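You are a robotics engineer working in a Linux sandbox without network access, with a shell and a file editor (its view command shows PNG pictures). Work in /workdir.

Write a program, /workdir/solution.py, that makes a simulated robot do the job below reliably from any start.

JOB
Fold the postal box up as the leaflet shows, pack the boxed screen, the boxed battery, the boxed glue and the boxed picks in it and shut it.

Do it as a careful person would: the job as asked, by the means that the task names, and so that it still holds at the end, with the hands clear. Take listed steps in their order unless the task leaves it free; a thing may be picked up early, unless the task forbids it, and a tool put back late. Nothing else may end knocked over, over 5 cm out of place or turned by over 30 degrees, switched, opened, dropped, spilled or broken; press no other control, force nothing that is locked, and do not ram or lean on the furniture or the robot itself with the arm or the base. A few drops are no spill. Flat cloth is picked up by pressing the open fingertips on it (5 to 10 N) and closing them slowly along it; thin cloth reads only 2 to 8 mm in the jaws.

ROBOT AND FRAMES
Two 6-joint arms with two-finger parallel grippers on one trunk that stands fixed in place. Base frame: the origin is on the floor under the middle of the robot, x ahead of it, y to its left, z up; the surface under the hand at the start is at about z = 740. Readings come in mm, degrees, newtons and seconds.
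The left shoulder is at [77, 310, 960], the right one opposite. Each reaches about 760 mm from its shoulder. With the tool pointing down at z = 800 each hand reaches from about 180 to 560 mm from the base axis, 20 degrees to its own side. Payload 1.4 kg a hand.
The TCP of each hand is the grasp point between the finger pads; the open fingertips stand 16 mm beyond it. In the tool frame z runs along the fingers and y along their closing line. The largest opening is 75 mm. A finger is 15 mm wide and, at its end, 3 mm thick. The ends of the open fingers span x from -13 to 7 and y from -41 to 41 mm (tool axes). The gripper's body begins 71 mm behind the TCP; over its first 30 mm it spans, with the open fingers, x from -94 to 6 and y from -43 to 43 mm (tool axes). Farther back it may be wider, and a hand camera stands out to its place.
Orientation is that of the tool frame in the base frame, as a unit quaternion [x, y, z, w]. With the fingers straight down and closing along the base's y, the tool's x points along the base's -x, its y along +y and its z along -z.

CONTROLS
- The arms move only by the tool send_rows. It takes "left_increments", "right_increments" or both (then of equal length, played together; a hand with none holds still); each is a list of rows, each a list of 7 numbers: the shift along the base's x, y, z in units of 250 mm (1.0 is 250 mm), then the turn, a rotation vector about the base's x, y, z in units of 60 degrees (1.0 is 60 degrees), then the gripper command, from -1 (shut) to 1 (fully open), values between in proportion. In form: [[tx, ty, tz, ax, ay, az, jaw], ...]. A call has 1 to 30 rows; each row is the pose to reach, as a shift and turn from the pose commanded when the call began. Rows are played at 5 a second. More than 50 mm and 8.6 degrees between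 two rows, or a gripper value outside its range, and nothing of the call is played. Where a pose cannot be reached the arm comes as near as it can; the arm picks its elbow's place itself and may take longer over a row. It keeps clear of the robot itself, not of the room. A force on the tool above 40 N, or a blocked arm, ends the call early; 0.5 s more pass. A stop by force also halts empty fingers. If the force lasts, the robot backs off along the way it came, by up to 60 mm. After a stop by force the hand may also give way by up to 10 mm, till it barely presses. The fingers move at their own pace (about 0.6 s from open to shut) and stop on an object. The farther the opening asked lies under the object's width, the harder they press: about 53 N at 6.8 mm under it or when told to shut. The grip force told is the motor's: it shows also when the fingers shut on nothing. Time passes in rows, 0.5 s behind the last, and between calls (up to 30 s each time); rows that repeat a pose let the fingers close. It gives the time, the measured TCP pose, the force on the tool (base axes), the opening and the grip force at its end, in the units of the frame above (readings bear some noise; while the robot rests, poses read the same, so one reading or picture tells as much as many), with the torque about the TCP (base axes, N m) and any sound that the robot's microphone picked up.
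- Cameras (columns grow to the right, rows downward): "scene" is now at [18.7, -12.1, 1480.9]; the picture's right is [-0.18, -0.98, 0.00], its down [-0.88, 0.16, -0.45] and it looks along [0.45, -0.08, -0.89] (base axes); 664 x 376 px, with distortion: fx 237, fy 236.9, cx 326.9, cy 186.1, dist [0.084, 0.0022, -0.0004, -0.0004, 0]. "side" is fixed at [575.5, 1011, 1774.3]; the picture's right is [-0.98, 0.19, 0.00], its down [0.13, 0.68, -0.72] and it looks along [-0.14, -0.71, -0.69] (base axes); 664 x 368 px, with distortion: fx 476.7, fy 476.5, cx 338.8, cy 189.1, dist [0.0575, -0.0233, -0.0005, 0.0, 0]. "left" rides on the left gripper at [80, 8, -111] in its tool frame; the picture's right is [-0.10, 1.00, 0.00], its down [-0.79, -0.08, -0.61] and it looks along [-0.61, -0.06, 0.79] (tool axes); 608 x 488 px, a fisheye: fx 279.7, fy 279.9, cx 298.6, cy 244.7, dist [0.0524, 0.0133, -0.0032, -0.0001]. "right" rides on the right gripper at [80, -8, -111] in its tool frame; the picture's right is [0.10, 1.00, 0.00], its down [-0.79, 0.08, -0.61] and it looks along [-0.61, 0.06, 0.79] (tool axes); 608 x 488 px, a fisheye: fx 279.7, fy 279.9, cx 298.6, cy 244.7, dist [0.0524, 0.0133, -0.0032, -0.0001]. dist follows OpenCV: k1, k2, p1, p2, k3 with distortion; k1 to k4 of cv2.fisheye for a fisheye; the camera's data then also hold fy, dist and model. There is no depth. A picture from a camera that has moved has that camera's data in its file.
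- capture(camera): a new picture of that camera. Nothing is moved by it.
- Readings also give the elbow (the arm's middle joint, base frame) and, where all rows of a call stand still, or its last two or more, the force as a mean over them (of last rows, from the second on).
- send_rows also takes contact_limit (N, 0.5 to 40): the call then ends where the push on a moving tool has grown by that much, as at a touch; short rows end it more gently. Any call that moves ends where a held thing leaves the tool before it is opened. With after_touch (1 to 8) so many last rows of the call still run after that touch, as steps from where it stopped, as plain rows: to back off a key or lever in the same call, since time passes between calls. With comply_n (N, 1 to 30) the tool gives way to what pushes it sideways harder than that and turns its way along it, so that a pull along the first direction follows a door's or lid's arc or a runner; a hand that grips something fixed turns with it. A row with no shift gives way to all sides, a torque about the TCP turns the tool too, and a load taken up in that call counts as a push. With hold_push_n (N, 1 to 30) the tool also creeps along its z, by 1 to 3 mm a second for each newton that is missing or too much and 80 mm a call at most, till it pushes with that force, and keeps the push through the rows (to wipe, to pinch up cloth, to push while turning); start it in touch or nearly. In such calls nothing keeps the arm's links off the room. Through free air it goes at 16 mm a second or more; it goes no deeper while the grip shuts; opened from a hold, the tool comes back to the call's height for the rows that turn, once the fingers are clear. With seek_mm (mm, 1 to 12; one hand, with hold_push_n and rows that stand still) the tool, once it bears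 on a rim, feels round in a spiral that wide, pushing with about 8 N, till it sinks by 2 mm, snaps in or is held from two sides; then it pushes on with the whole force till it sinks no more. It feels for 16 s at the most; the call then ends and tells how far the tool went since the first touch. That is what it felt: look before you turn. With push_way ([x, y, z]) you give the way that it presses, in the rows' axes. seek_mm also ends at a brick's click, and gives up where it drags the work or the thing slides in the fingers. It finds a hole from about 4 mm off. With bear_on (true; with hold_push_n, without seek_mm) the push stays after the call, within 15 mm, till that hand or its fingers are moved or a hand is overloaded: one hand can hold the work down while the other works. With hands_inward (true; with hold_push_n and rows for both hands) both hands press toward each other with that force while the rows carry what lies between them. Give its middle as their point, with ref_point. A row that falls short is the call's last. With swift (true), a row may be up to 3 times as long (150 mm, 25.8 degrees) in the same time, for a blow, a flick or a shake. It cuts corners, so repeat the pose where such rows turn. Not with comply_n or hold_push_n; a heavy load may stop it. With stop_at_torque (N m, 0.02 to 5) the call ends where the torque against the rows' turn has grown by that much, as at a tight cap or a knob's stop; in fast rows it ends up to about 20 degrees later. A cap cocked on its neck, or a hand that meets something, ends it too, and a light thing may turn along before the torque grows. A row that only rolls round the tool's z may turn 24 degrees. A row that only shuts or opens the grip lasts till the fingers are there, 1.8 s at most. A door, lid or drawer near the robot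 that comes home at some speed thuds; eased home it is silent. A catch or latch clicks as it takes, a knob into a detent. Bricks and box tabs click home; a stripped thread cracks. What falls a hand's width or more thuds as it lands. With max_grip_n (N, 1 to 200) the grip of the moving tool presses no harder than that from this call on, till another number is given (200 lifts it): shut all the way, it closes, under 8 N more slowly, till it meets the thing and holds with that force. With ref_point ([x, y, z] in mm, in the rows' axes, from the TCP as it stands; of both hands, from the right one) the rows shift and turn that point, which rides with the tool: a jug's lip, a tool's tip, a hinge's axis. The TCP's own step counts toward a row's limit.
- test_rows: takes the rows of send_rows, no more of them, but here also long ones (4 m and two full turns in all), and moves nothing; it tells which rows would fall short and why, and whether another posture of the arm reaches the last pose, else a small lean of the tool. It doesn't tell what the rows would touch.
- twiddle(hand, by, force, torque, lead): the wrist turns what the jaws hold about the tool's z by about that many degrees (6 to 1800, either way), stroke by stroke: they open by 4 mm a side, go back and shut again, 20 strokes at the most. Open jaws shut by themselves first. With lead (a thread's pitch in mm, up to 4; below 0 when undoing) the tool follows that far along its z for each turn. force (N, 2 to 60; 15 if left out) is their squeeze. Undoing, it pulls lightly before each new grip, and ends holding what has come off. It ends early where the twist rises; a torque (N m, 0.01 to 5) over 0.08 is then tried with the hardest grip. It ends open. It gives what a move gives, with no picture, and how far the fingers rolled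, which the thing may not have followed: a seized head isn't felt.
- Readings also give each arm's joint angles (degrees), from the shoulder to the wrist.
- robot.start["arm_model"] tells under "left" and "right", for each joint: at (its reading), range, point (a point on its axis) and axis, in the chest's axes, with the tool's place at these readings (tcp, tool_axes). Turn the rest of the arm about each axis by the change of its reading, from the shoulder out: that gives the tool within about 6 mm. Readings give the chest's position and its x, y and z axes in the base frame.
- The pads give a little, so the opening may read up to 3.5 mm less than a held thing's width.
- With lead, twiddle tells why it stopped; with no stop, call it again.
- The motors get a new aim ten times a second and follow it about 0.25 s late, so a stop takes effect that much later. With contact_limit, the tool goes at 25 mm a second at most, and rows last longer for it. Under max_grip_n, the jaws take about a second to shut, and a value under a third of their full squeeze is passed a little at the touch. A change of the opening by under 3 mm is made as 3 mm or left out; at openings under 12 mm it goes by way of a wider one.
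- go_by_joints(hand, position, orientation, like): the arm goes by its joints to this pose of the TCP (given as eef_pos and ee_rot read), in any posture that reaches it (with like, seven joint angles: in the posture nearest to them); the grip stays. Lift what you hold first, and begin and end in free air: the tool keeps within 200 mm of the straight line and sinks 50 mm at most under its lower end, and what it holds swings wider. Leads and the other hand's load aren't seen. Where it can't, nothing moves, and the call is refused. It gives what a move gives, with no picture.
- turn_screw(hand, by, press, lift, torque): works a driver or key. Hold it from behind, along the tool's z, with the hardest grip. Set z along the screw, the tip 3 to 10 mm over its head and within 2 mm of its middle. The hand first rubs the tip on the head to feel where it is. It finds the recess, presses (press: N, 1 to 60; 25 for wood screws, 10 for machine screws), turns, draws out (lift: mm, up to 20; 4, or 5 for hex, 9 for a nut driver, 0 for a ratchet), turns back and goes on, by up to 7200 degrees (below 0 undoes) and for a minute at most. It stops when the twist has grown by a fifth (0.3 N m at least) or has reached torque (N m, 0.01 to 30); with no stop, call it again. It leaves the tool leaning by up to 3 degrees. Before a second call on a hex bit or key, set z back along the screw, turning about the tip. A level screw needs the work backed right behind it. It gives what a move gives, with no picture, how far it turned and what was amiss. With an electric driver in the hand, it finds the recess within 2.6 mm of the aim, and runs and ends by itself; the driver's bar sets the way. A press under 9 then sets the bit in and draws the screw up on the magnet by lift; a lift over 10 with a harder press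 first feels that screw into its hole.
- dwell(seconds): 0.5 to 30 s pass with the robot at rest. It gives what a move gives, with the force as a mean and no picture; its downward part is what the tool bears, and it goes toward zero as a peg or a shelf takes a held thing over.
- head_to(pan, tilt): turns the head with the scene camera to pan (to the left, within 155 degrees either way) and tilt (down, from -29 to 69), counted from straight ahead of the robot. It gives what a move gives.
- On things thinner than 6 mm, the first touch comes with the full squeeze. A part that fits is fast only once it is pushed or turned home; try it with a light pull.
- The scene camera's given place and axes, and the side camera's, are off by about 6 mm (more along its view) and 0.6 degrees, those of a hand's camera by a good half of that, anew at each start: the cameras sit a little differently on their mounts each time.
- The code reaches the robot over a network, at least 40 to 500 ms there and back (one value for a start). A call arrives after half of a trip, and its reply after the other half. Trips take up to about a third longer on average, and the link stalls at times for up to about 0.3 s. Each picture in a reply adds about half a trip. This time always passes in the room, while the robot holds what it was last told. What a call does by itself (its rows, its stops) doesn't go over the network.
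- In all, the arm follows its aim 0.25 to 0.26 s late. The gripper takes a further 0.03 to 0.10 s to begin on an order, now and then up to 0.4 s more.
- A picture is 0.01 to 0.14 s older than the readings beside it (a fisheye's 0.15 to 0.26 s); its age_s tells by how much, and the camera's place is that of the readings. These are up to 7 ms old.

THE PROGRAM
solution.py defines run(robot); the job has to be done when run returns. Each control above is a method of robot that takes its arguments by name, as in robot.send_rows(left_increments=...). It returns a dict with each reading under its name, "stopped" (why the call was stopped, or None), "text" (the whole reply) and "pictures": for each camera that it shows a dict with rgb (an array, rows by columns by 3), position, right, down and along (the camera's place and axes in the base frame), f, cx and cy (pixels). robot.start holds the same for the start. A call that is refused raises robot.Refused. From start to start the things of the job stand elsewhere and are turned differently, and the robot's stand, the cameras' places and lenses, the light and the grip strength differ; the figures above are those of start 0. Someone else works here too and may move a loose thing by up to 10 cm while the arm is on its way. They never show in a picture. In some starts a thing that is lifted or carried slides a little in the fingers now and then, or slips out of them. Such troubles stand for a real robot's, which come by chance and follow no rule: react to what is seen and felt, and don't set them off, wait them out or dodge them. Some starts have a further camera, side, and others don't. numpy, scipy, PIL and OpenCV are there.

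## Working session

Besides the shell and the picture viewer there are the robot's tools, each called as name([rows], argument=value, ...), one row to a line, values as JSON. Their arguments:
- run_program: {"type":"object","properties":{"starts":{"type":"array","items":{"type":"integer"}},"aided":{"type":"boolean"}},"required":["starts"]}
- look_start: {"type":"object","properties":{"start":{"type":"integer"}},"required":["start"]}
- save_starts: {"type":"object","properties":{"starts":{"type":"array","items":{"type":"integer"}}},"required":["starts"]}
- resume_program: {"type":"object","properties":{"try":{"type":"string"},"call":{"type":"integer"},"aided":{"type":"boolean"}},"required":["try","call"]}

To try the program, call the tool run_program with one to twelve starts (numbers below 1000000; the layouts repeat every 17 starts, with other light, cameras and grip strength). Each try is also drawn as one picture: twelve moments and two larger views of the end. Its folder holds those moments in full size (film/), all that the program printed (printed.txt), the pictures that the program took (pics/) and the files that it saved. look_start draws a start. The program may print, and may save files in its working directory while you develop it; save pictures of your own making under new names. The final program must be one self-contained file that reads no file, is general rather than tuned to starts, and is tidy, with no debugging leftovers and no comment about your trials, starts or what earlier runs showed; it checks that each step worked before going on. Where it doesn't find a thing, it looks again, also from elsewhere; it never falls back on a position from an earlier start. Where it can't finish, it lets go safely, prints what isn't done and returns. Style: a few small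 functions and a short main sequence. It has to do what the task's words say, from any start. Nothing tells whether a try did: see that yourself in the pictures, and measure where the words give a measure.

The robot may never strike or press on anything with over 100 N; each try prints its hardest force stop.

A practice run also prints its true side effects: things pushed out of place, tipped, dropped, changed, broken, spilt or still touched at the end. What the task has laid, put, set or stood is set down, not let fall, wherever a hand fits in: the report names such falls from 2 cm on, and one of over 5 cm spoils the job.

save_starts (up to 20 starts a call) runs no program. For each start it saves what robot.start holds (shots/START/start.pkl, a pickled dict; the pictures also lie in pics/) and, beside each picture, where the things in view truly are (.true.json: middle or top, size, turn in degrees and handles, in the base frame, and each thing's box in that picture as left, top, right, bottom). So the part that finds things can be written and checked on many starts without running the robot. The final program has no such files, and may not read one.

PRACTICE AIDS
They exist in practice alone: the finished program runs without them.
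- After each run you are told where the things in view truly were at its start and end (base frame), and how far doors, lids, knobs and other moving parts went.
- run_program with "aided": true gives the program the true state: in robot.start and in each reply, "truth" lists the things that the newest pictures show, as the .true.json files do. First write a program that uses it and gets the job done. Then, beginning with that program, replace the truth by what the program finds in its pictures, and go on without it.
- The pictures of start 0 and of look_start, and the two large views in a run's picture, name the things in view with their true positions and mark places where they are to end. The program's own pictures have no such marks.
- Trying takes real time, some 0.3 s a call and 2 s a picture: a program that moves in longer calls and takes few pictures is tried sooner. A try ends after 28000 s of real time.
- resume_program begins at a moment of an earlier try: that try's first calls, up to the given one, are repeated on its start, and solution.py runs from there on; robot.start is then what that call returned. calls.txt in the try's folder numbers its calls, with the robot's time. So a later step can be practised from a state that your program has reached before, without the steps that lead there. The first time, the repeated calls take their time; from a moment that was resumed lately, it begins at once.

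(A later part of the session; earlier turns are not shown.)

```bash
cd /workdir/dev && ls && wc -l p_*.py && ./sm 064
```

```text
PARTS
build.py
d_dev.py
dry.py
e30.py
e31.py
e32.py
e33.py
e34.py
e35.py
e36.py
ed.py
fit0.py
full.py
hist.py
lg
lib.py
mont.py
off.py
old
p_arm.py
p_blank.py
p_box.py
p_item.py
p_job.py
p_kin.py
p_main.py
p_pack.py
p_see.py
py
sm
t1.py
t2.py
t3.py
t4.py
t5.py
t6.py
t7.py
tuck_ok.py
vw.py
  259 p_arm.py
  163 p_blank.py
  137 p_box.py
   70 p_item.py
  429 p_job.py
  102 p_kin.py
   35 p_main.py
  251 p_pack.py
   80 p_see.py
 1526 total
064_start18: 0:26 1:26 2:22 3:23 4:29 5:26 6:30 7:11 8:27 9:50 10:25 11:19 12:12 13:20 14:14 15:13 16: @456
      1 DONE 1345.1
064_start19: 0:26 1:26 2:22 3:23 4:42 5:26 6:30 7:11 8:27 9:26 10:25 11:19 12:12 13:12 14:14 15:13 16: @429
      1 DONE 1347.8
064_start21: 0:27 1:39 2:22 3:23 4:29 5:29 6: @242
      1 <run_path>.Halt: it does not come out right
064_start22: 0:38 1:26 2:22 3:23 4:29 5:29 6:30 7:11 8:27 9:26 10:25 11:19 12:12 13:20 14:14 15:13 16: @443
      1 DONE 1423.0
064_start23: 0:26 1:26 2:22 3:23 4:29 5:29 6:30 7:11 8:27 9: @298
      1 <run_path>.Halt: it does not come out right
064_start24: 0:26 1:26 2:22 3:23 4:29 5:26 6:30 7:11 8:27 9: @305
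      1 <run_path>.Halt: it does not come out right
064_start25: : @
      1 <run_path>.Halt: the boxed screen is not to be found
064_start26: 0:26 1:38 2:22 3:23 4:29 5:23 6:30 7:11 8:27 9:40 10:25 11:19 12:22 13:20 14:13 15:12 16: @455
      1 DONE 1334.8
064_start28: 0:26 1:26 2:22 3:23 4:29 5:39 6: @250
      1 <run_path>.Halt: it does not come out right
064_start30: 0:38 1:37 2:22 3:23 4:29 5:26 6:58 7:11 8:27 9: @343
      1 <run_path>.Halt: it does not come out right
064_start31: 0:26 1:26 2:22 3:23 4:29 5:23 6:30 7:11 8:38 9: @303
      1 <run_path>.Halt: it does not come out right
064_start32: : @
      1 <run_path>.Halt: the postal box cannot be slid within reach
```

```bash
cd /workdir/dev && cat p_job.py
```

```text
# ---------------------------------------------------------------- working on the box

Step = collections.namedtuple('Step', 'p R opening force at', defaults=(0.0, None, None))
SIDES = {'far ': 1, 'near ': -1}
LOCKED = dict(front=90, top=94, inner=85)
# a point of the crease, the panel's length, the hand's turn, the angle to bend it to, the one it keeps, the spot to hold
Fold = collections.namedtuple('Fold', 'at length R bend rest held')
FOLDS = {'far side': Fold(vec(101.3, -40, 0), 48.7, tool(90, 28, 90), 164, 88, (-40, 68)),
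         'near side': Fold(vec(-101.3, -40, 0), 48.7, tool(90, 10, 90), 161, 88, (10, 68)),
         'far wing': Fold(vec(97, 240, 0), 41, tool(-90, 20, -90), 160, 88, (-33, 144, 25)),
         'near wing': Fold(vec(-97, 240, 0), 41, tool(-90, 20, -90), 160, 88, (-33, 144, 25)),
         'flap': Fold(vec(0, 283, 0), 41, tool(0, 15, 0), 98, 50, (-33, 144, 25))}


def low_corner(R):
    """From the middle of the fingertips to their lowest corner."""
    return R[:, 0] * np.interp(R[2, 0], (-0.1, 0.1), (6, -5))


def way_at(slope):
    """The way along a panel that has risen from the lid's flat place by an angle."""
    return vec(0, cos(slope), sin(slope))


def astride(upper, lower, on_upper=(0, 0), on_lower=(0, 0), u=-20):
    """A step with the two fingertips at given v and z, and with the forces that they press with."""
    upper, lower, on_upper, on_lower = vec(u, *upper), vec(u, *lower), vec(0, *on_upper), vec(0, *on_lower)
    span, share = upper - lower, (np.linalg.norm(on_upper) + 0.01) / (np.linalg.norm([on_upper, on_lower], axis=1).sum() + 0.02)
    R = tool(0, angle(span[2], abs(span[1])), 90 * np.sign(span[1]))
    return Step(lower + span / 2, R, np.linalg.norm(span), on_upper + on_lower, lower + share * span)


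def at_rear(lean, press=0.0, push=0.0, off=0.0):
    """A step with one fingertip pressing on the lid and the other pushing on the back wall."""
    lower = vec(84 + off, 35)
    return astride(lower + 75 * vec(-cos(lean), sin(lean)), lower, (0, -press), (-push, 0))


class Job:
    """The two arms at the box: one works on the side of its front wall, the other on the side of its lid."""

    def __init__(self, rig, spot):
        self.rig, self.box = rig, Box(spot)
        self.front, self.back = rig.arms[::self.box.side]
        self.front.end, self.back.end = -1, 1
        self.home = vec(393, 28 * self.box.side, 90 * (1 + self.box.side))
        self.overbend = dict.fromkeys(FOLDS, 0.0)

    def way(self, arm, steps):
        """Steps in the box's frame as poses to ask for, with the give under each step's force made up for."""
        way = []
        for s in steps:
            p, R = self.box.pose(s.p, s.R)
            if s.force is not None:
                p, R = arm.pressing(p, R, self.box.axes @ s.force, None if s.at is None else self.box.at(s.at))
            way.append((p, R, s.opening))
        return way

    def go(self, arm, *steps, **options):
        self.rig.follow({arm: self.way(arm, steps)}, **options)

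    def together(self, *pairs, **options):
        """Both hands through pairs of steps, the front hand's first."""
        self.rig.follow({arm: self.way(arm, steps) for arm, steps in zip((self.front, self.back), zip(*pairs))}, **options)

    def tip(self, arm):
        return self.box.local(arm.pose[0])

    def travel(self, arm, to, height=110, **options):
        self.rig.travel(arm, self.way(arm, [to])[0], height, **options)

    @property
    def headroom(self):
        return max(110, self.box.on('flap', (0, 324, 0))[2] + 30)

    def other(self, arm):
        return self.back if arm is self.front else self.front

    def clear(self, arm):
        """Take a hand out of the other's way."""
        height, (_, v, z) = self.headroom if arm is self.back else 110, self.tip(arm)
        if v * arm.end < 270 or z < height:
            self.travel(arm, Step(vec(0, 280 * arm.end, max(height + 8, 150)), tool(0, 10)), height, exact=False)
        self.rig.anchor(arm)

    def park(self, arm):
        self.rig.travel(arm, parked(arm), self.headroom)
        self.rig.anchor(arm)

    def back_off(self):
        """Let go of whatever the hands hold and draw them back along their fingers."""
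        for arm in self.rig.arms:
            with contextlib.suppress(Halt):
                p, R = arm.pose
                self.rig.move({arm: [(p, R, min(arm.width + 15, 75))] * 4 + [(p - 45 * R[:, 2], R)]}, step=10)
        for arm in self.rig.arms:
            with contextlib.suppress(Halt):
                self.rig.anchor(arm)
                self.park(arm)

    def hold(self, arm, u, v, lean=35, force=25, z=CARD):
        """Press the box onto the table, leaning away from the other hand; return the step without the force."""
        p, R = vec(u, v, z), tool(0, lean, -90 * arm.end)
        self.clear(self.other(arm))
        self.travel(arm, Step(p + 20 * Z, R))
        self.go(arm, Step(p, R), Step(p, R, 0, force * (0.2 * Y * (z > CARD) - Z)), step=8, rest=1)
        return Step(p, R)

    @contextlib.contextmanager
    def holding(self, arm, *where, **how):
        held = self.hold(arm, *where, **how)
        yield
        self.clear(self.other(arm))
        self.go(arm, held, held._replace(p=held.p + 20 * Z), step=8)

    def adopt(self, box):
        self.box = self.box.changed((box.origin - self.box.origin) * [1, 1, 0], Z * (box.turn - self.box.turn), box.angles)

    def see(self, arm, *choices):
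        """Take the box's place and shape from a hand's picture; return the picture if the box was made out."""
        view = self.rig.look(arm)
        box, share = perceive(view, self.box, choices)
        report(self, view, box, share, choices)
        if share > 0.55:
            self.adopt(box)
            return view

    def find(self):
        """Look for the box with the head."""
        for arm in self.rig.arms:
            self.park(arm)
        view = self.rig.look()
        box, share = register(view, search(view, self.box, range(-40, 41, 4))[1], (), (5, 3, 2))
        report(self, view, box, share, ())
        if share > 0.4:
            self.adopt(box)

    def hover(self, arm, v, across=False):
        self.clear(self.other(arm))
        where = Step(vec(0, v - 20 * arm.end, 175), tool(-90 * arm.end)) if across else Step(vec(-15, v, 175), tool(0))
        self.travel(arm, where, exact=False, rest=2)

    def look(self, arm, v, *choices, across=False):
        """Look at the box from above v, and for it elsewhere if it is not there; return its creases' angles."""
        for shift in (0, 0, 25):
            self.hover(arm, v + shift * arm.end, across)
            if self.see(arm, *choices):
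                return self.box.angles
            self.find()
        raise Halt('the postal box cannot be made out')

    def pinch_up(self, arm, pivot, out, reach, R, rolls=(19, 33)):
        """Raise a flat panel: one finger stands at pivot, the other grips the panel's edge, and the hand rolls."""
        def step(roll, span, opening, force=None):
            T = rot(np.cross(out, Z) * roll)
            return Step(pivot + T @ (out * span / 2 - low_corner(R)), T @ R, opening, force, pivot + out * span * 0.35 * (roll < 0))

        span, flat = reach + 5, -3
        landed = step(flat, span, span)
        self.travel(arm, landed._replace(p=landed.p + 35 * Z))
        for roll, grip in zip(rolls, (14, 10)):
            self.go(arm, landed, step(flat, span, span, -22 * Z), step=8)
            note(self, arm, f'landed')
            self.go(arm, step(flat, span, 0, -22 * Z), rest=5, max_grip_n=grip)
            note(self, arm, f'closed')
            width = arm.width
            pivot = pivot + out * ((self.tip(arm) - step(flat, width, 0).p) @ out)
            self.go(arm, *[step(a, width, width - 8, -24 * Z) for a in (0, roll / 2, roll)], step=8)
            note(self, arm, f'roll {roll} w {width:.1f}')
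            span, flat = width + 6, -1
            self.go(arm, *[step(a, span, span, -12 * Z) for a in (roll, roll, roll / 2, 0)], step=8)
            landed = step(flat, span, span)
        self.go(arm, landed, landed._replace(p=landed.p + 35 * Z), step=8)

    def push_over(self, arm, name, at, length, R, last):
        """Fold a panel past upright with the inner face of one open finger; at is a point of its crease."""
        out = PANELS[name][1]
        R = rot(np.cross(out, Z) * -8) @ R

        def step(a, pushing=True, off=0):
            along, up = out * cos(a) + Z * sin(a), Z * cos(a) - out * sin(a)
            p = at + (Z - up) * CARD / 2 + out * off + (along * (length - 11) if a > 90 else along * length - Z * 11)
            p[2] = max(p[2], 1.5)
            force = up * np.interp(a, (60, 100), (4.2, 5.3)) - along * np.interp(a, (45, 70), (5, 0))
            force = force - Z * np.interp(a, (135, 144, 160) if 'side' in name else (165, 172, 185), (0, 8, 18))
            middle = p - low_corner(R) - R[:, 1] * np.sign(R[:, 1] @ out) * 37.5
            return Step(middle, R, 75, force if pushing else None, p)

        first = self.box.angles[name]
        self.travel(arm, step(first, False, 8), 70)
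        self.go(arm, step(first, False), *map(step, np.r_[np.arange(first, last, 4), last]), step=8, rest=2)
        note(self, arm, 'pushed')
        back = [step(a, False) for a in np.linspace(last, last / 2 - 10, 6)]
        self.go(arm, *back, back[-1]._replace(p=back[-1].p + 50 * Z), step=12)

    def is_folded(self, name):
        """Whether a side wall, a wing or the flap has been folded far enough."""
        fold, choices = FOLDS[name], shapes({name: range(0, 101, 2)})
        if 'side' in name:
            ears = tuple(ear for ear in PANELS if PANELS[ear][0] == name)
            choices = shapes({name: range(0, 41, 2), ears: [0]}) + shapes({name: range(60, 101, 2), ears: range(-48, 1, 8)})
        arm, v = (self.front, -60) if 'side' in name else (self.back, 240)
        return self.look(arm, v, choices, across=name != 'flap')[name] > fold.rest - 5

    def fold(self, name):
        """Lift a panel's edge off the table and bend it over so far that it springs back to its place."""
        fold, out = FOLDS[name], PANELS[name][1]
        arm = self.front if 'side' in name else self.back
        if self.box.angles[name] < 35:
            self.pinch_up(arm, fold.at - 12.5 * out + CARD * Z, out, fold.length + 12.5, fold.R)
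            self.box.angles[name] = 14
            self.is_folded(name)
        else:
            self.overbend[name] += min(fold.rest - self.box.angles[name], 8)
        with self.holding(self.other(arm), *fold.held):
            self.push_over(arm, name, fold.at, fold.length, fold.R, min(fold.bend + self.overbend[name], 172))
        self.box.angles.update({ear: -40 for ear in PANELS if PANELS[ear][0] == name}, **{name: fold.rest})

    def turn_ear(self, arm, side, ear):
        """Take an ear by its faces from above and turn it inward, well past its place."""
        name, wall, s = side + ear, side + 'side', SIDES[side]

        def step(a, opening, turned=None, upright=89):
            p = self.box.changed(angles={name: a, wall: upright}).on(name, (s * 125, arm.end * (PANELS[name][2] + 46), 1.5))
            return Step(p, tool(arm.end * s * ((a if turned is None else turned) - 90)), opening)

        def around(turned):
            outer = step(first - 12 - (turned - first) / 3, 60, turned, self.box.angles[wall])
            return outer._replace(p=outer.p - 30 * vec(s * cos(turned), arm.end * sin(turned), 0))

        first = max(self.box.angles[name], -42)
        reached = lambda to: arm.margin(*self.box.pose(to.p, to.R)) > 2
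        turned = next((a for a in np.arange(max(first, -15), 90) if reached(around(a))), 0)
        start = next((a for a in np.arange(turned, 90) if reached(step(a - 5, 0, a))), 0)
        self.travel(arm, around(turned), 80)
        self.go(arm, step(start - 5, 14, start), step=6)
        self.go(arm, step(start - 5, 0, start), rest=2, max_grip_n=15)
        note(self, arm, 'gripped')
        for part in ((start, 90), (90, 160)):
            self.go(arm, *[step(a, 0) for a in np.linspace(*part, 8)], step=10, rest=2)
            note(self, arm, f'turned {part[1]}')
        back = step(88, 24)
        self.go(arm, *[step(a, 0) for a in np.linspace(160, 95, 6)], back, back, back._replace(p=back.p + 50 * Z))

    def ears_are_in(self, ear):
        arm = self.front if 'front' in ear else self.back
        angles = self.look(arm, 60 * arm.end, *(shapes({side + ear: range(-60, 111, 2)}) for side in SIDES), across=True)
        return all(angles[side + ear] > 75 for side in SIDES)

    def turn_ears(self, ear):
        arm = self.front if 'front' in ear else self.back
        with self.holding(self.other(arm), -15, -70 * arm.end):
            for side in SIDES:
                if self.box.angles[side + ear] <= 75:
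                    self.turn_ear(arm, side, ear)
                    self.box.angles[side + ear] = 85

    def roll_front(self, u=-15):
        """Raise the front wall and fold its top and the inner wall over with one finger while the other backs it."""
        arm = self.front

        def step(front, over, under, force, squeeze=0):
            top = np.interp(over, (15, 60, 100, 130), (5, 35, 68, 84))
            reach = np.interp(over, (130, 150), (15, 24))
            p = self.box.changed(angles=dict(front=front, top=top, inner=over - top)).on('inner', (u, -136 - reach, -under))
            lean = np.interp(over, (100, 130, 165), (45, 30, 0))
            R, opening = tool(0, lean, 90), 45 if over < 70 else (p[1] + 82.8) / cos(lean) + np.interp(over, (70, 130, 150), (14, 3, 0))
            return Step(p - R[:, 1] * opening / 2, R, opening - squeeze, force)

        first = self.box.angles['front']
        start = step(first, 5, 14, None)
        self.travel(arm, start._replace(p=start.p - 40 * Y), 70)
        raising = [step(a, 16, np.interp(a, (45, 70), (6, 2)), 4 * vec(0, sin(a + 16), cos(a + 16))) for a in np.linspace(first, 90, 8)]
        self.go(arm, start, *raising, step=10, rest=2)
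        note(self, arm, 'raised')
        for total in ((25, 35, 45, 55, 60, 70, 80), (90, 100, 110, 120), (125, 130, 135, 140, 150)):
            down = [step(90, a, np.interp(a, (40, 90), (2, 0)),
                         vec(0, np.interp(a, (25, 50, 80, 130, 150), (7, 5, 1, 2, 3)), -np.interp(a, (25, 60, 100, 130, 150), (5, 10, 14, 12, 5)))) for a in total]
            self.go(arm, *down, step=6, rest=2, max_grip_n=20)
            note(self, arm, f'down {total[-1]}')
        self.go(arm, Step(vec(u, -68.5, 10), tool(0), 29, vec(0, 3, -4)), step=4)
        clicks = self.rig.clicks
        for grip, push in ((30, 14), (42, 20), (50, 26)):
            self.go(arm, Step(vec(u, -76, 12), tool(0), 0, vec(0, 3, 3)), step=3, rest=6, max_grip_n=grip)
            note(self, arm, f'squeezed {grip}')
            self.go(arm, *[Step(vec(u, -77, 10), tool(0), 0, vec(0, pull, -push)) for pull in (3, -6, 10, 0)], step=4, max_grip_n=push)
            note(self, arm, 'pushed')
            if self.rig.clicks >= clicks + 2:
                break
        free = Step(vec(u, -77, 12), tool(0), 30)
        self.go(arm, free._replace(opening=0), free, free, free._replace(p=vec(u, -77, 70)), step=10)
        note(self, arm, 'opened')
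        ridge = Step(vec(u, -75.5, 51), tool(0))
        self.go(arm, ridge._replace(p=ridge.p + 15 * Z), rest=4, max_grip_n=40)
        self.go(arm, ridge, ridge._replace(force=-25 * Z), step=5, rest=2)
        note(self, arm, 'ridge')
        self.go(arm, ridge, ridge._replace(p=ridge.p + 15 * Z), step=5)
        note(self, arm, 'off')

    def scoop(self, arm, panel, edge, crease, bends, last, u=-20):
        """Slide one open finger under a raised edge and lift it until the wall at the floor stands at an angle."""
        R, inward = tool(0, 50, -90 * arm.end), -arm.end * Y
        up, opening = R[:, 1] * np.sign(R[2, 1]), 75 if panel == 'lid' else 60

        def step(a, gap=0.0, bends=bends):
            bent = self.box.changed(angles={crease: a, **bends})
            slope = a + sum(bends.values())
            p = bent.on(panel, (u, edge - 12 * arm.end, -np.interp(slope, (10, 40), (6, 0)) - gap))
            arc = unit(p - vec(u, 81.3 * arm.end, 0))
            force = np.cross(arc, X) * arm.end * -0.27 / np.linalg.norm(p[1:] - [81.3 * arm.end, 0]) * 1000
            force = force - arc * np.interp(slope, (30, 60), (1.5, 0))
            return Step(vec(p[0], p[1], max(p[2], 1.2)) + up * opening / 2, R, opening, None if gap else force)

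        first = self.box.angles[crease]
        under = step(first, 14, {name: self.box.angles[name] for name in bends})
        start = under._replace(p=under.p - (48 if panel == 'lid' else 26) * inward)
        self.travel(arm, start._replace(p=start.p + 15 * Z), 130)
        self.go(arm, start, under._replace(force=1.5 * inward - Z), step=5, rest=1)
        note(self, arm, 'under')
        for part in ((first - 5, 25), (25, 50), (50, last)):
            self.go(arm, *map(step, np.linspace(*part, 8)), step=10, rest=2)
            note(self, arm, f'lifted {part[1]}')
        back = [step(a, 3) for a in np.linspace(last, 35, 6)]
        self.go(arm, *back, back[-1]._replace(p=back[-1].p - 50 * inward), step=15)

    def front_is_up(self):
        bends = ('top', 'inner')
        choices = shapes({'front': [0, *range(30, 71, 2)], bends: range(0, 17, 4)})
        return self.look(self.front, -60, choices)['front'] > 29

    def raise_front(self):
        self.pinch_up(self.front, vec(0, -121, CARD), -Y, 61.5, tool(0, 20, 0), (30, 36))
        self.box.angles.update(top=4, inner=6)
        self.look(self.front, -60, shapes({('top', 'inner'): range(0, 17)}))
        with self.holding(self.back, -25, 28):
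            self.scoop(self.front, 'inner', -182.5, 'front', dict(top=14, inner=6), 88)
        self.box.angles.update(front=49, top=6, inner=6)

    def front_is_locked(self):
        choices = shapes({'front': range(36, 91, 3), ('top', 'inner'): range(0, 71, 7)}) + [LOCKED]
        angles = self.look(self.front, -60, choices)
        return angles['front'] > 82 and angles['top'] + angles['inner'] > 165

    def lock_front(self):
        with self.holding(self.back, -25, 28):
            self.roll_front()
        self.box.angles.update({side + part: 90 for side in SIDES for part in ('side', 'front ear')}, **LOCKED)

    def lid_slope(self):
        angles = self.look(self.front, 0, shapes({'back': range(0, 49, 4), 'lid': range(0, 61, 5)}))
        return angles['back'] + angles['lid']

    def back_is_up(self):
        return self.lid_slope() > 30 and self.box.angles['back'] > 24

    def push_back_wall(self):
        """Slide the shut fingers in under the raised lid, which rides up on them, and stand the back wall up."""
        R = tool(0, 50, -90)
        arc = [Step(vec(-20, 81.3, 1.5) + 40 * way_at(a) - 3 * way_at(a + 90), R, 0, 5 * way_at(a + 90)) for a in range(20, 91, 10)]
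        way = [Step(vec(-20, 290, 30), R), Step(vec(-20, 135, 12), R, 0, 2 * way_at(130)), *arc]
        self.travel(self.back, way[0], self.headroom + 10)
        self.go(self.back, *way, step=12, rest=2)
        note(self, self.back, 'wall up')
        return way

    def raise_back(self):
        """Raise the back wall by the lid; by the wall itself where the lid's own crease has given way instead."""
        arm, raised = self.back, self.box.angles['back'] + self.box.angles['lid'] > 30
        if not raised and self.look(arm, 240, shapes({'flap': range(0, 61, 2)}))['flap'] < 15:
            self.pinch_up(arm, vec(0, 274, CARD), Y, 50, tool(0, 20, 0))
            self.box.angles['flap'] = 16
            self.look(arm, 240, shapes({'flap': range(0, 41, 2)}))
        with self.holding(self.front, -25, 10, 30, 20):
            flap = self.box.angles['flap']
            if raised:
                self.go(arm, *[step._replace(force=None) for step in self.push_back_wall()[::-1]], step=15)
            elif flap < 35:
                self.scoop(arm, 'flap', 324, 'back', dict(lid=14, flap=max(flap, 10)), 91)
            else:
                self.scoop(arm, 'lid', 283, 'back', dict(lid=17), 91)
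            self.box.angles.update(back=38, lid=max(self.box.angles['lid'], 5), flap=max(flap, 20))

    def lay_back(self):
        """Press the raised lid back onto the table, where its wings and flap can be folded."""
        def step(share, gap=0.0, force=0.0):
            bent = self.box.changed(angles={name: share * self.box.angles[name] for name in ('back', 'lid')})
            return Step(bent.on('lid', (-20, 180, CARD + gap)), tool(0, 10), 0, -force * bent.folding('lid')[0][:, 2])

        with self.holding(self.front, -25, 10, 30, 15):
            self.travel(self.back, step(1, 25), 210)
            self.go(self.back, *[step(share, 0, 2.5) for share in np.linspace(1, 0, 8)], step(0, 0, 12), step=10, rest=3)
            self.go(self.back, step(0), step(0.25), step(0.5, 20), step=10)
            self.box.angles.update(back=4, lid=2)

    def lower_lid(self):
        """Push the lid over till it is a third open, and stay on it with the other finger behind the back wall."""
        held, away = self.hold(self.front, -15, -66, 50, 18, 48), vec(-20, -135, 80)
        self.push_back_wall()
        over = [astride((v, z), (v + 0.64 * span, z - 0.77 * span), push) for v, z, span, push in
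                ((84, 64, 15, (-5, 0)), (72, 88, 45, (-4, -1)), (52, 94, 68, (-3, -2.5)))]
        self.go(self.back, *over, at_rear(45, 4.5, 2), at_rear(45, 4.5), step=6, rest=2)
        note(self, self.back, 'lid over')
        self.go(self.front, held, held._replace(p=held.p + vec(0, -15, 12)), held._replace(p=away), Step(away + 70 * Z, held.R, 50), step=12, rest=2)
        self.box.angles.update(back=90, lid=55)
        self.see(self.front, shapes({'lid': range(40, 71, 2)}))

    def tuck_flap(self):
        """One finger bends the flap in and draws it down behind the inner wall; the other keeps it at its distance."""
        v, z = self.box.on('flap', (0, 307, 0))[1:]
        self.go(self.front, *[astride((v + dv, z + dz), (v + dv - 22, z + dz - 60)) for dv, dz in ((-45, 25), (0, 15), (0, 0))], step=10, rest=2)
        self.together((astride((-69, 110), (-91, 50), (1.5, -1.5)), at_rear(44, 1.5, 1.5)),
                      (astride((-65, 100), (-88, 40), (2.5, -1)), at_rear(42, 1.5, 2.5)),
                      (astride((-59.5, 95), (-82.8, 37), (3.5, -1), (3, 0)), at_rear(38, 1.5, 6)),
                      (astride((-60.5, 84), (-82.8, 34), (3.5, -1), (3, -1)), at_rear(33, 1.5, 6)),
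                      (astride((-62.5, 70), (-82.8, 31), (3.5, -1), (3, -1)), at_rear(28, 2, 6)),
                      (astride((-65.5, 54), (-82.8, 28), (3.5, -2), (3, -1)), at_rear(22, 3, 6)), step=7, rest=2)
        note(self, self.front, 'tucked')
        free = astride((-85, 58), (-100, 32))
        self.together((free, at_rear(16, 6)), step=4, rest=2)
        top = at_rear(12, off=5)
        self.go(self.back, at_rear(10, 12, off=5), step=4, rest=4)
        self.together((free._replace(p=free.p - 20 * Y), top), (free._replace(p=free.p + vec(0, -50, 70)), top._replace(p=top.p + 70 * Z)), step=10)

    def shut(self):
        self.lower_lid()
        self.tuck_flap()
        self.box.angles.update(back=88, lid=94, flap=85)
```

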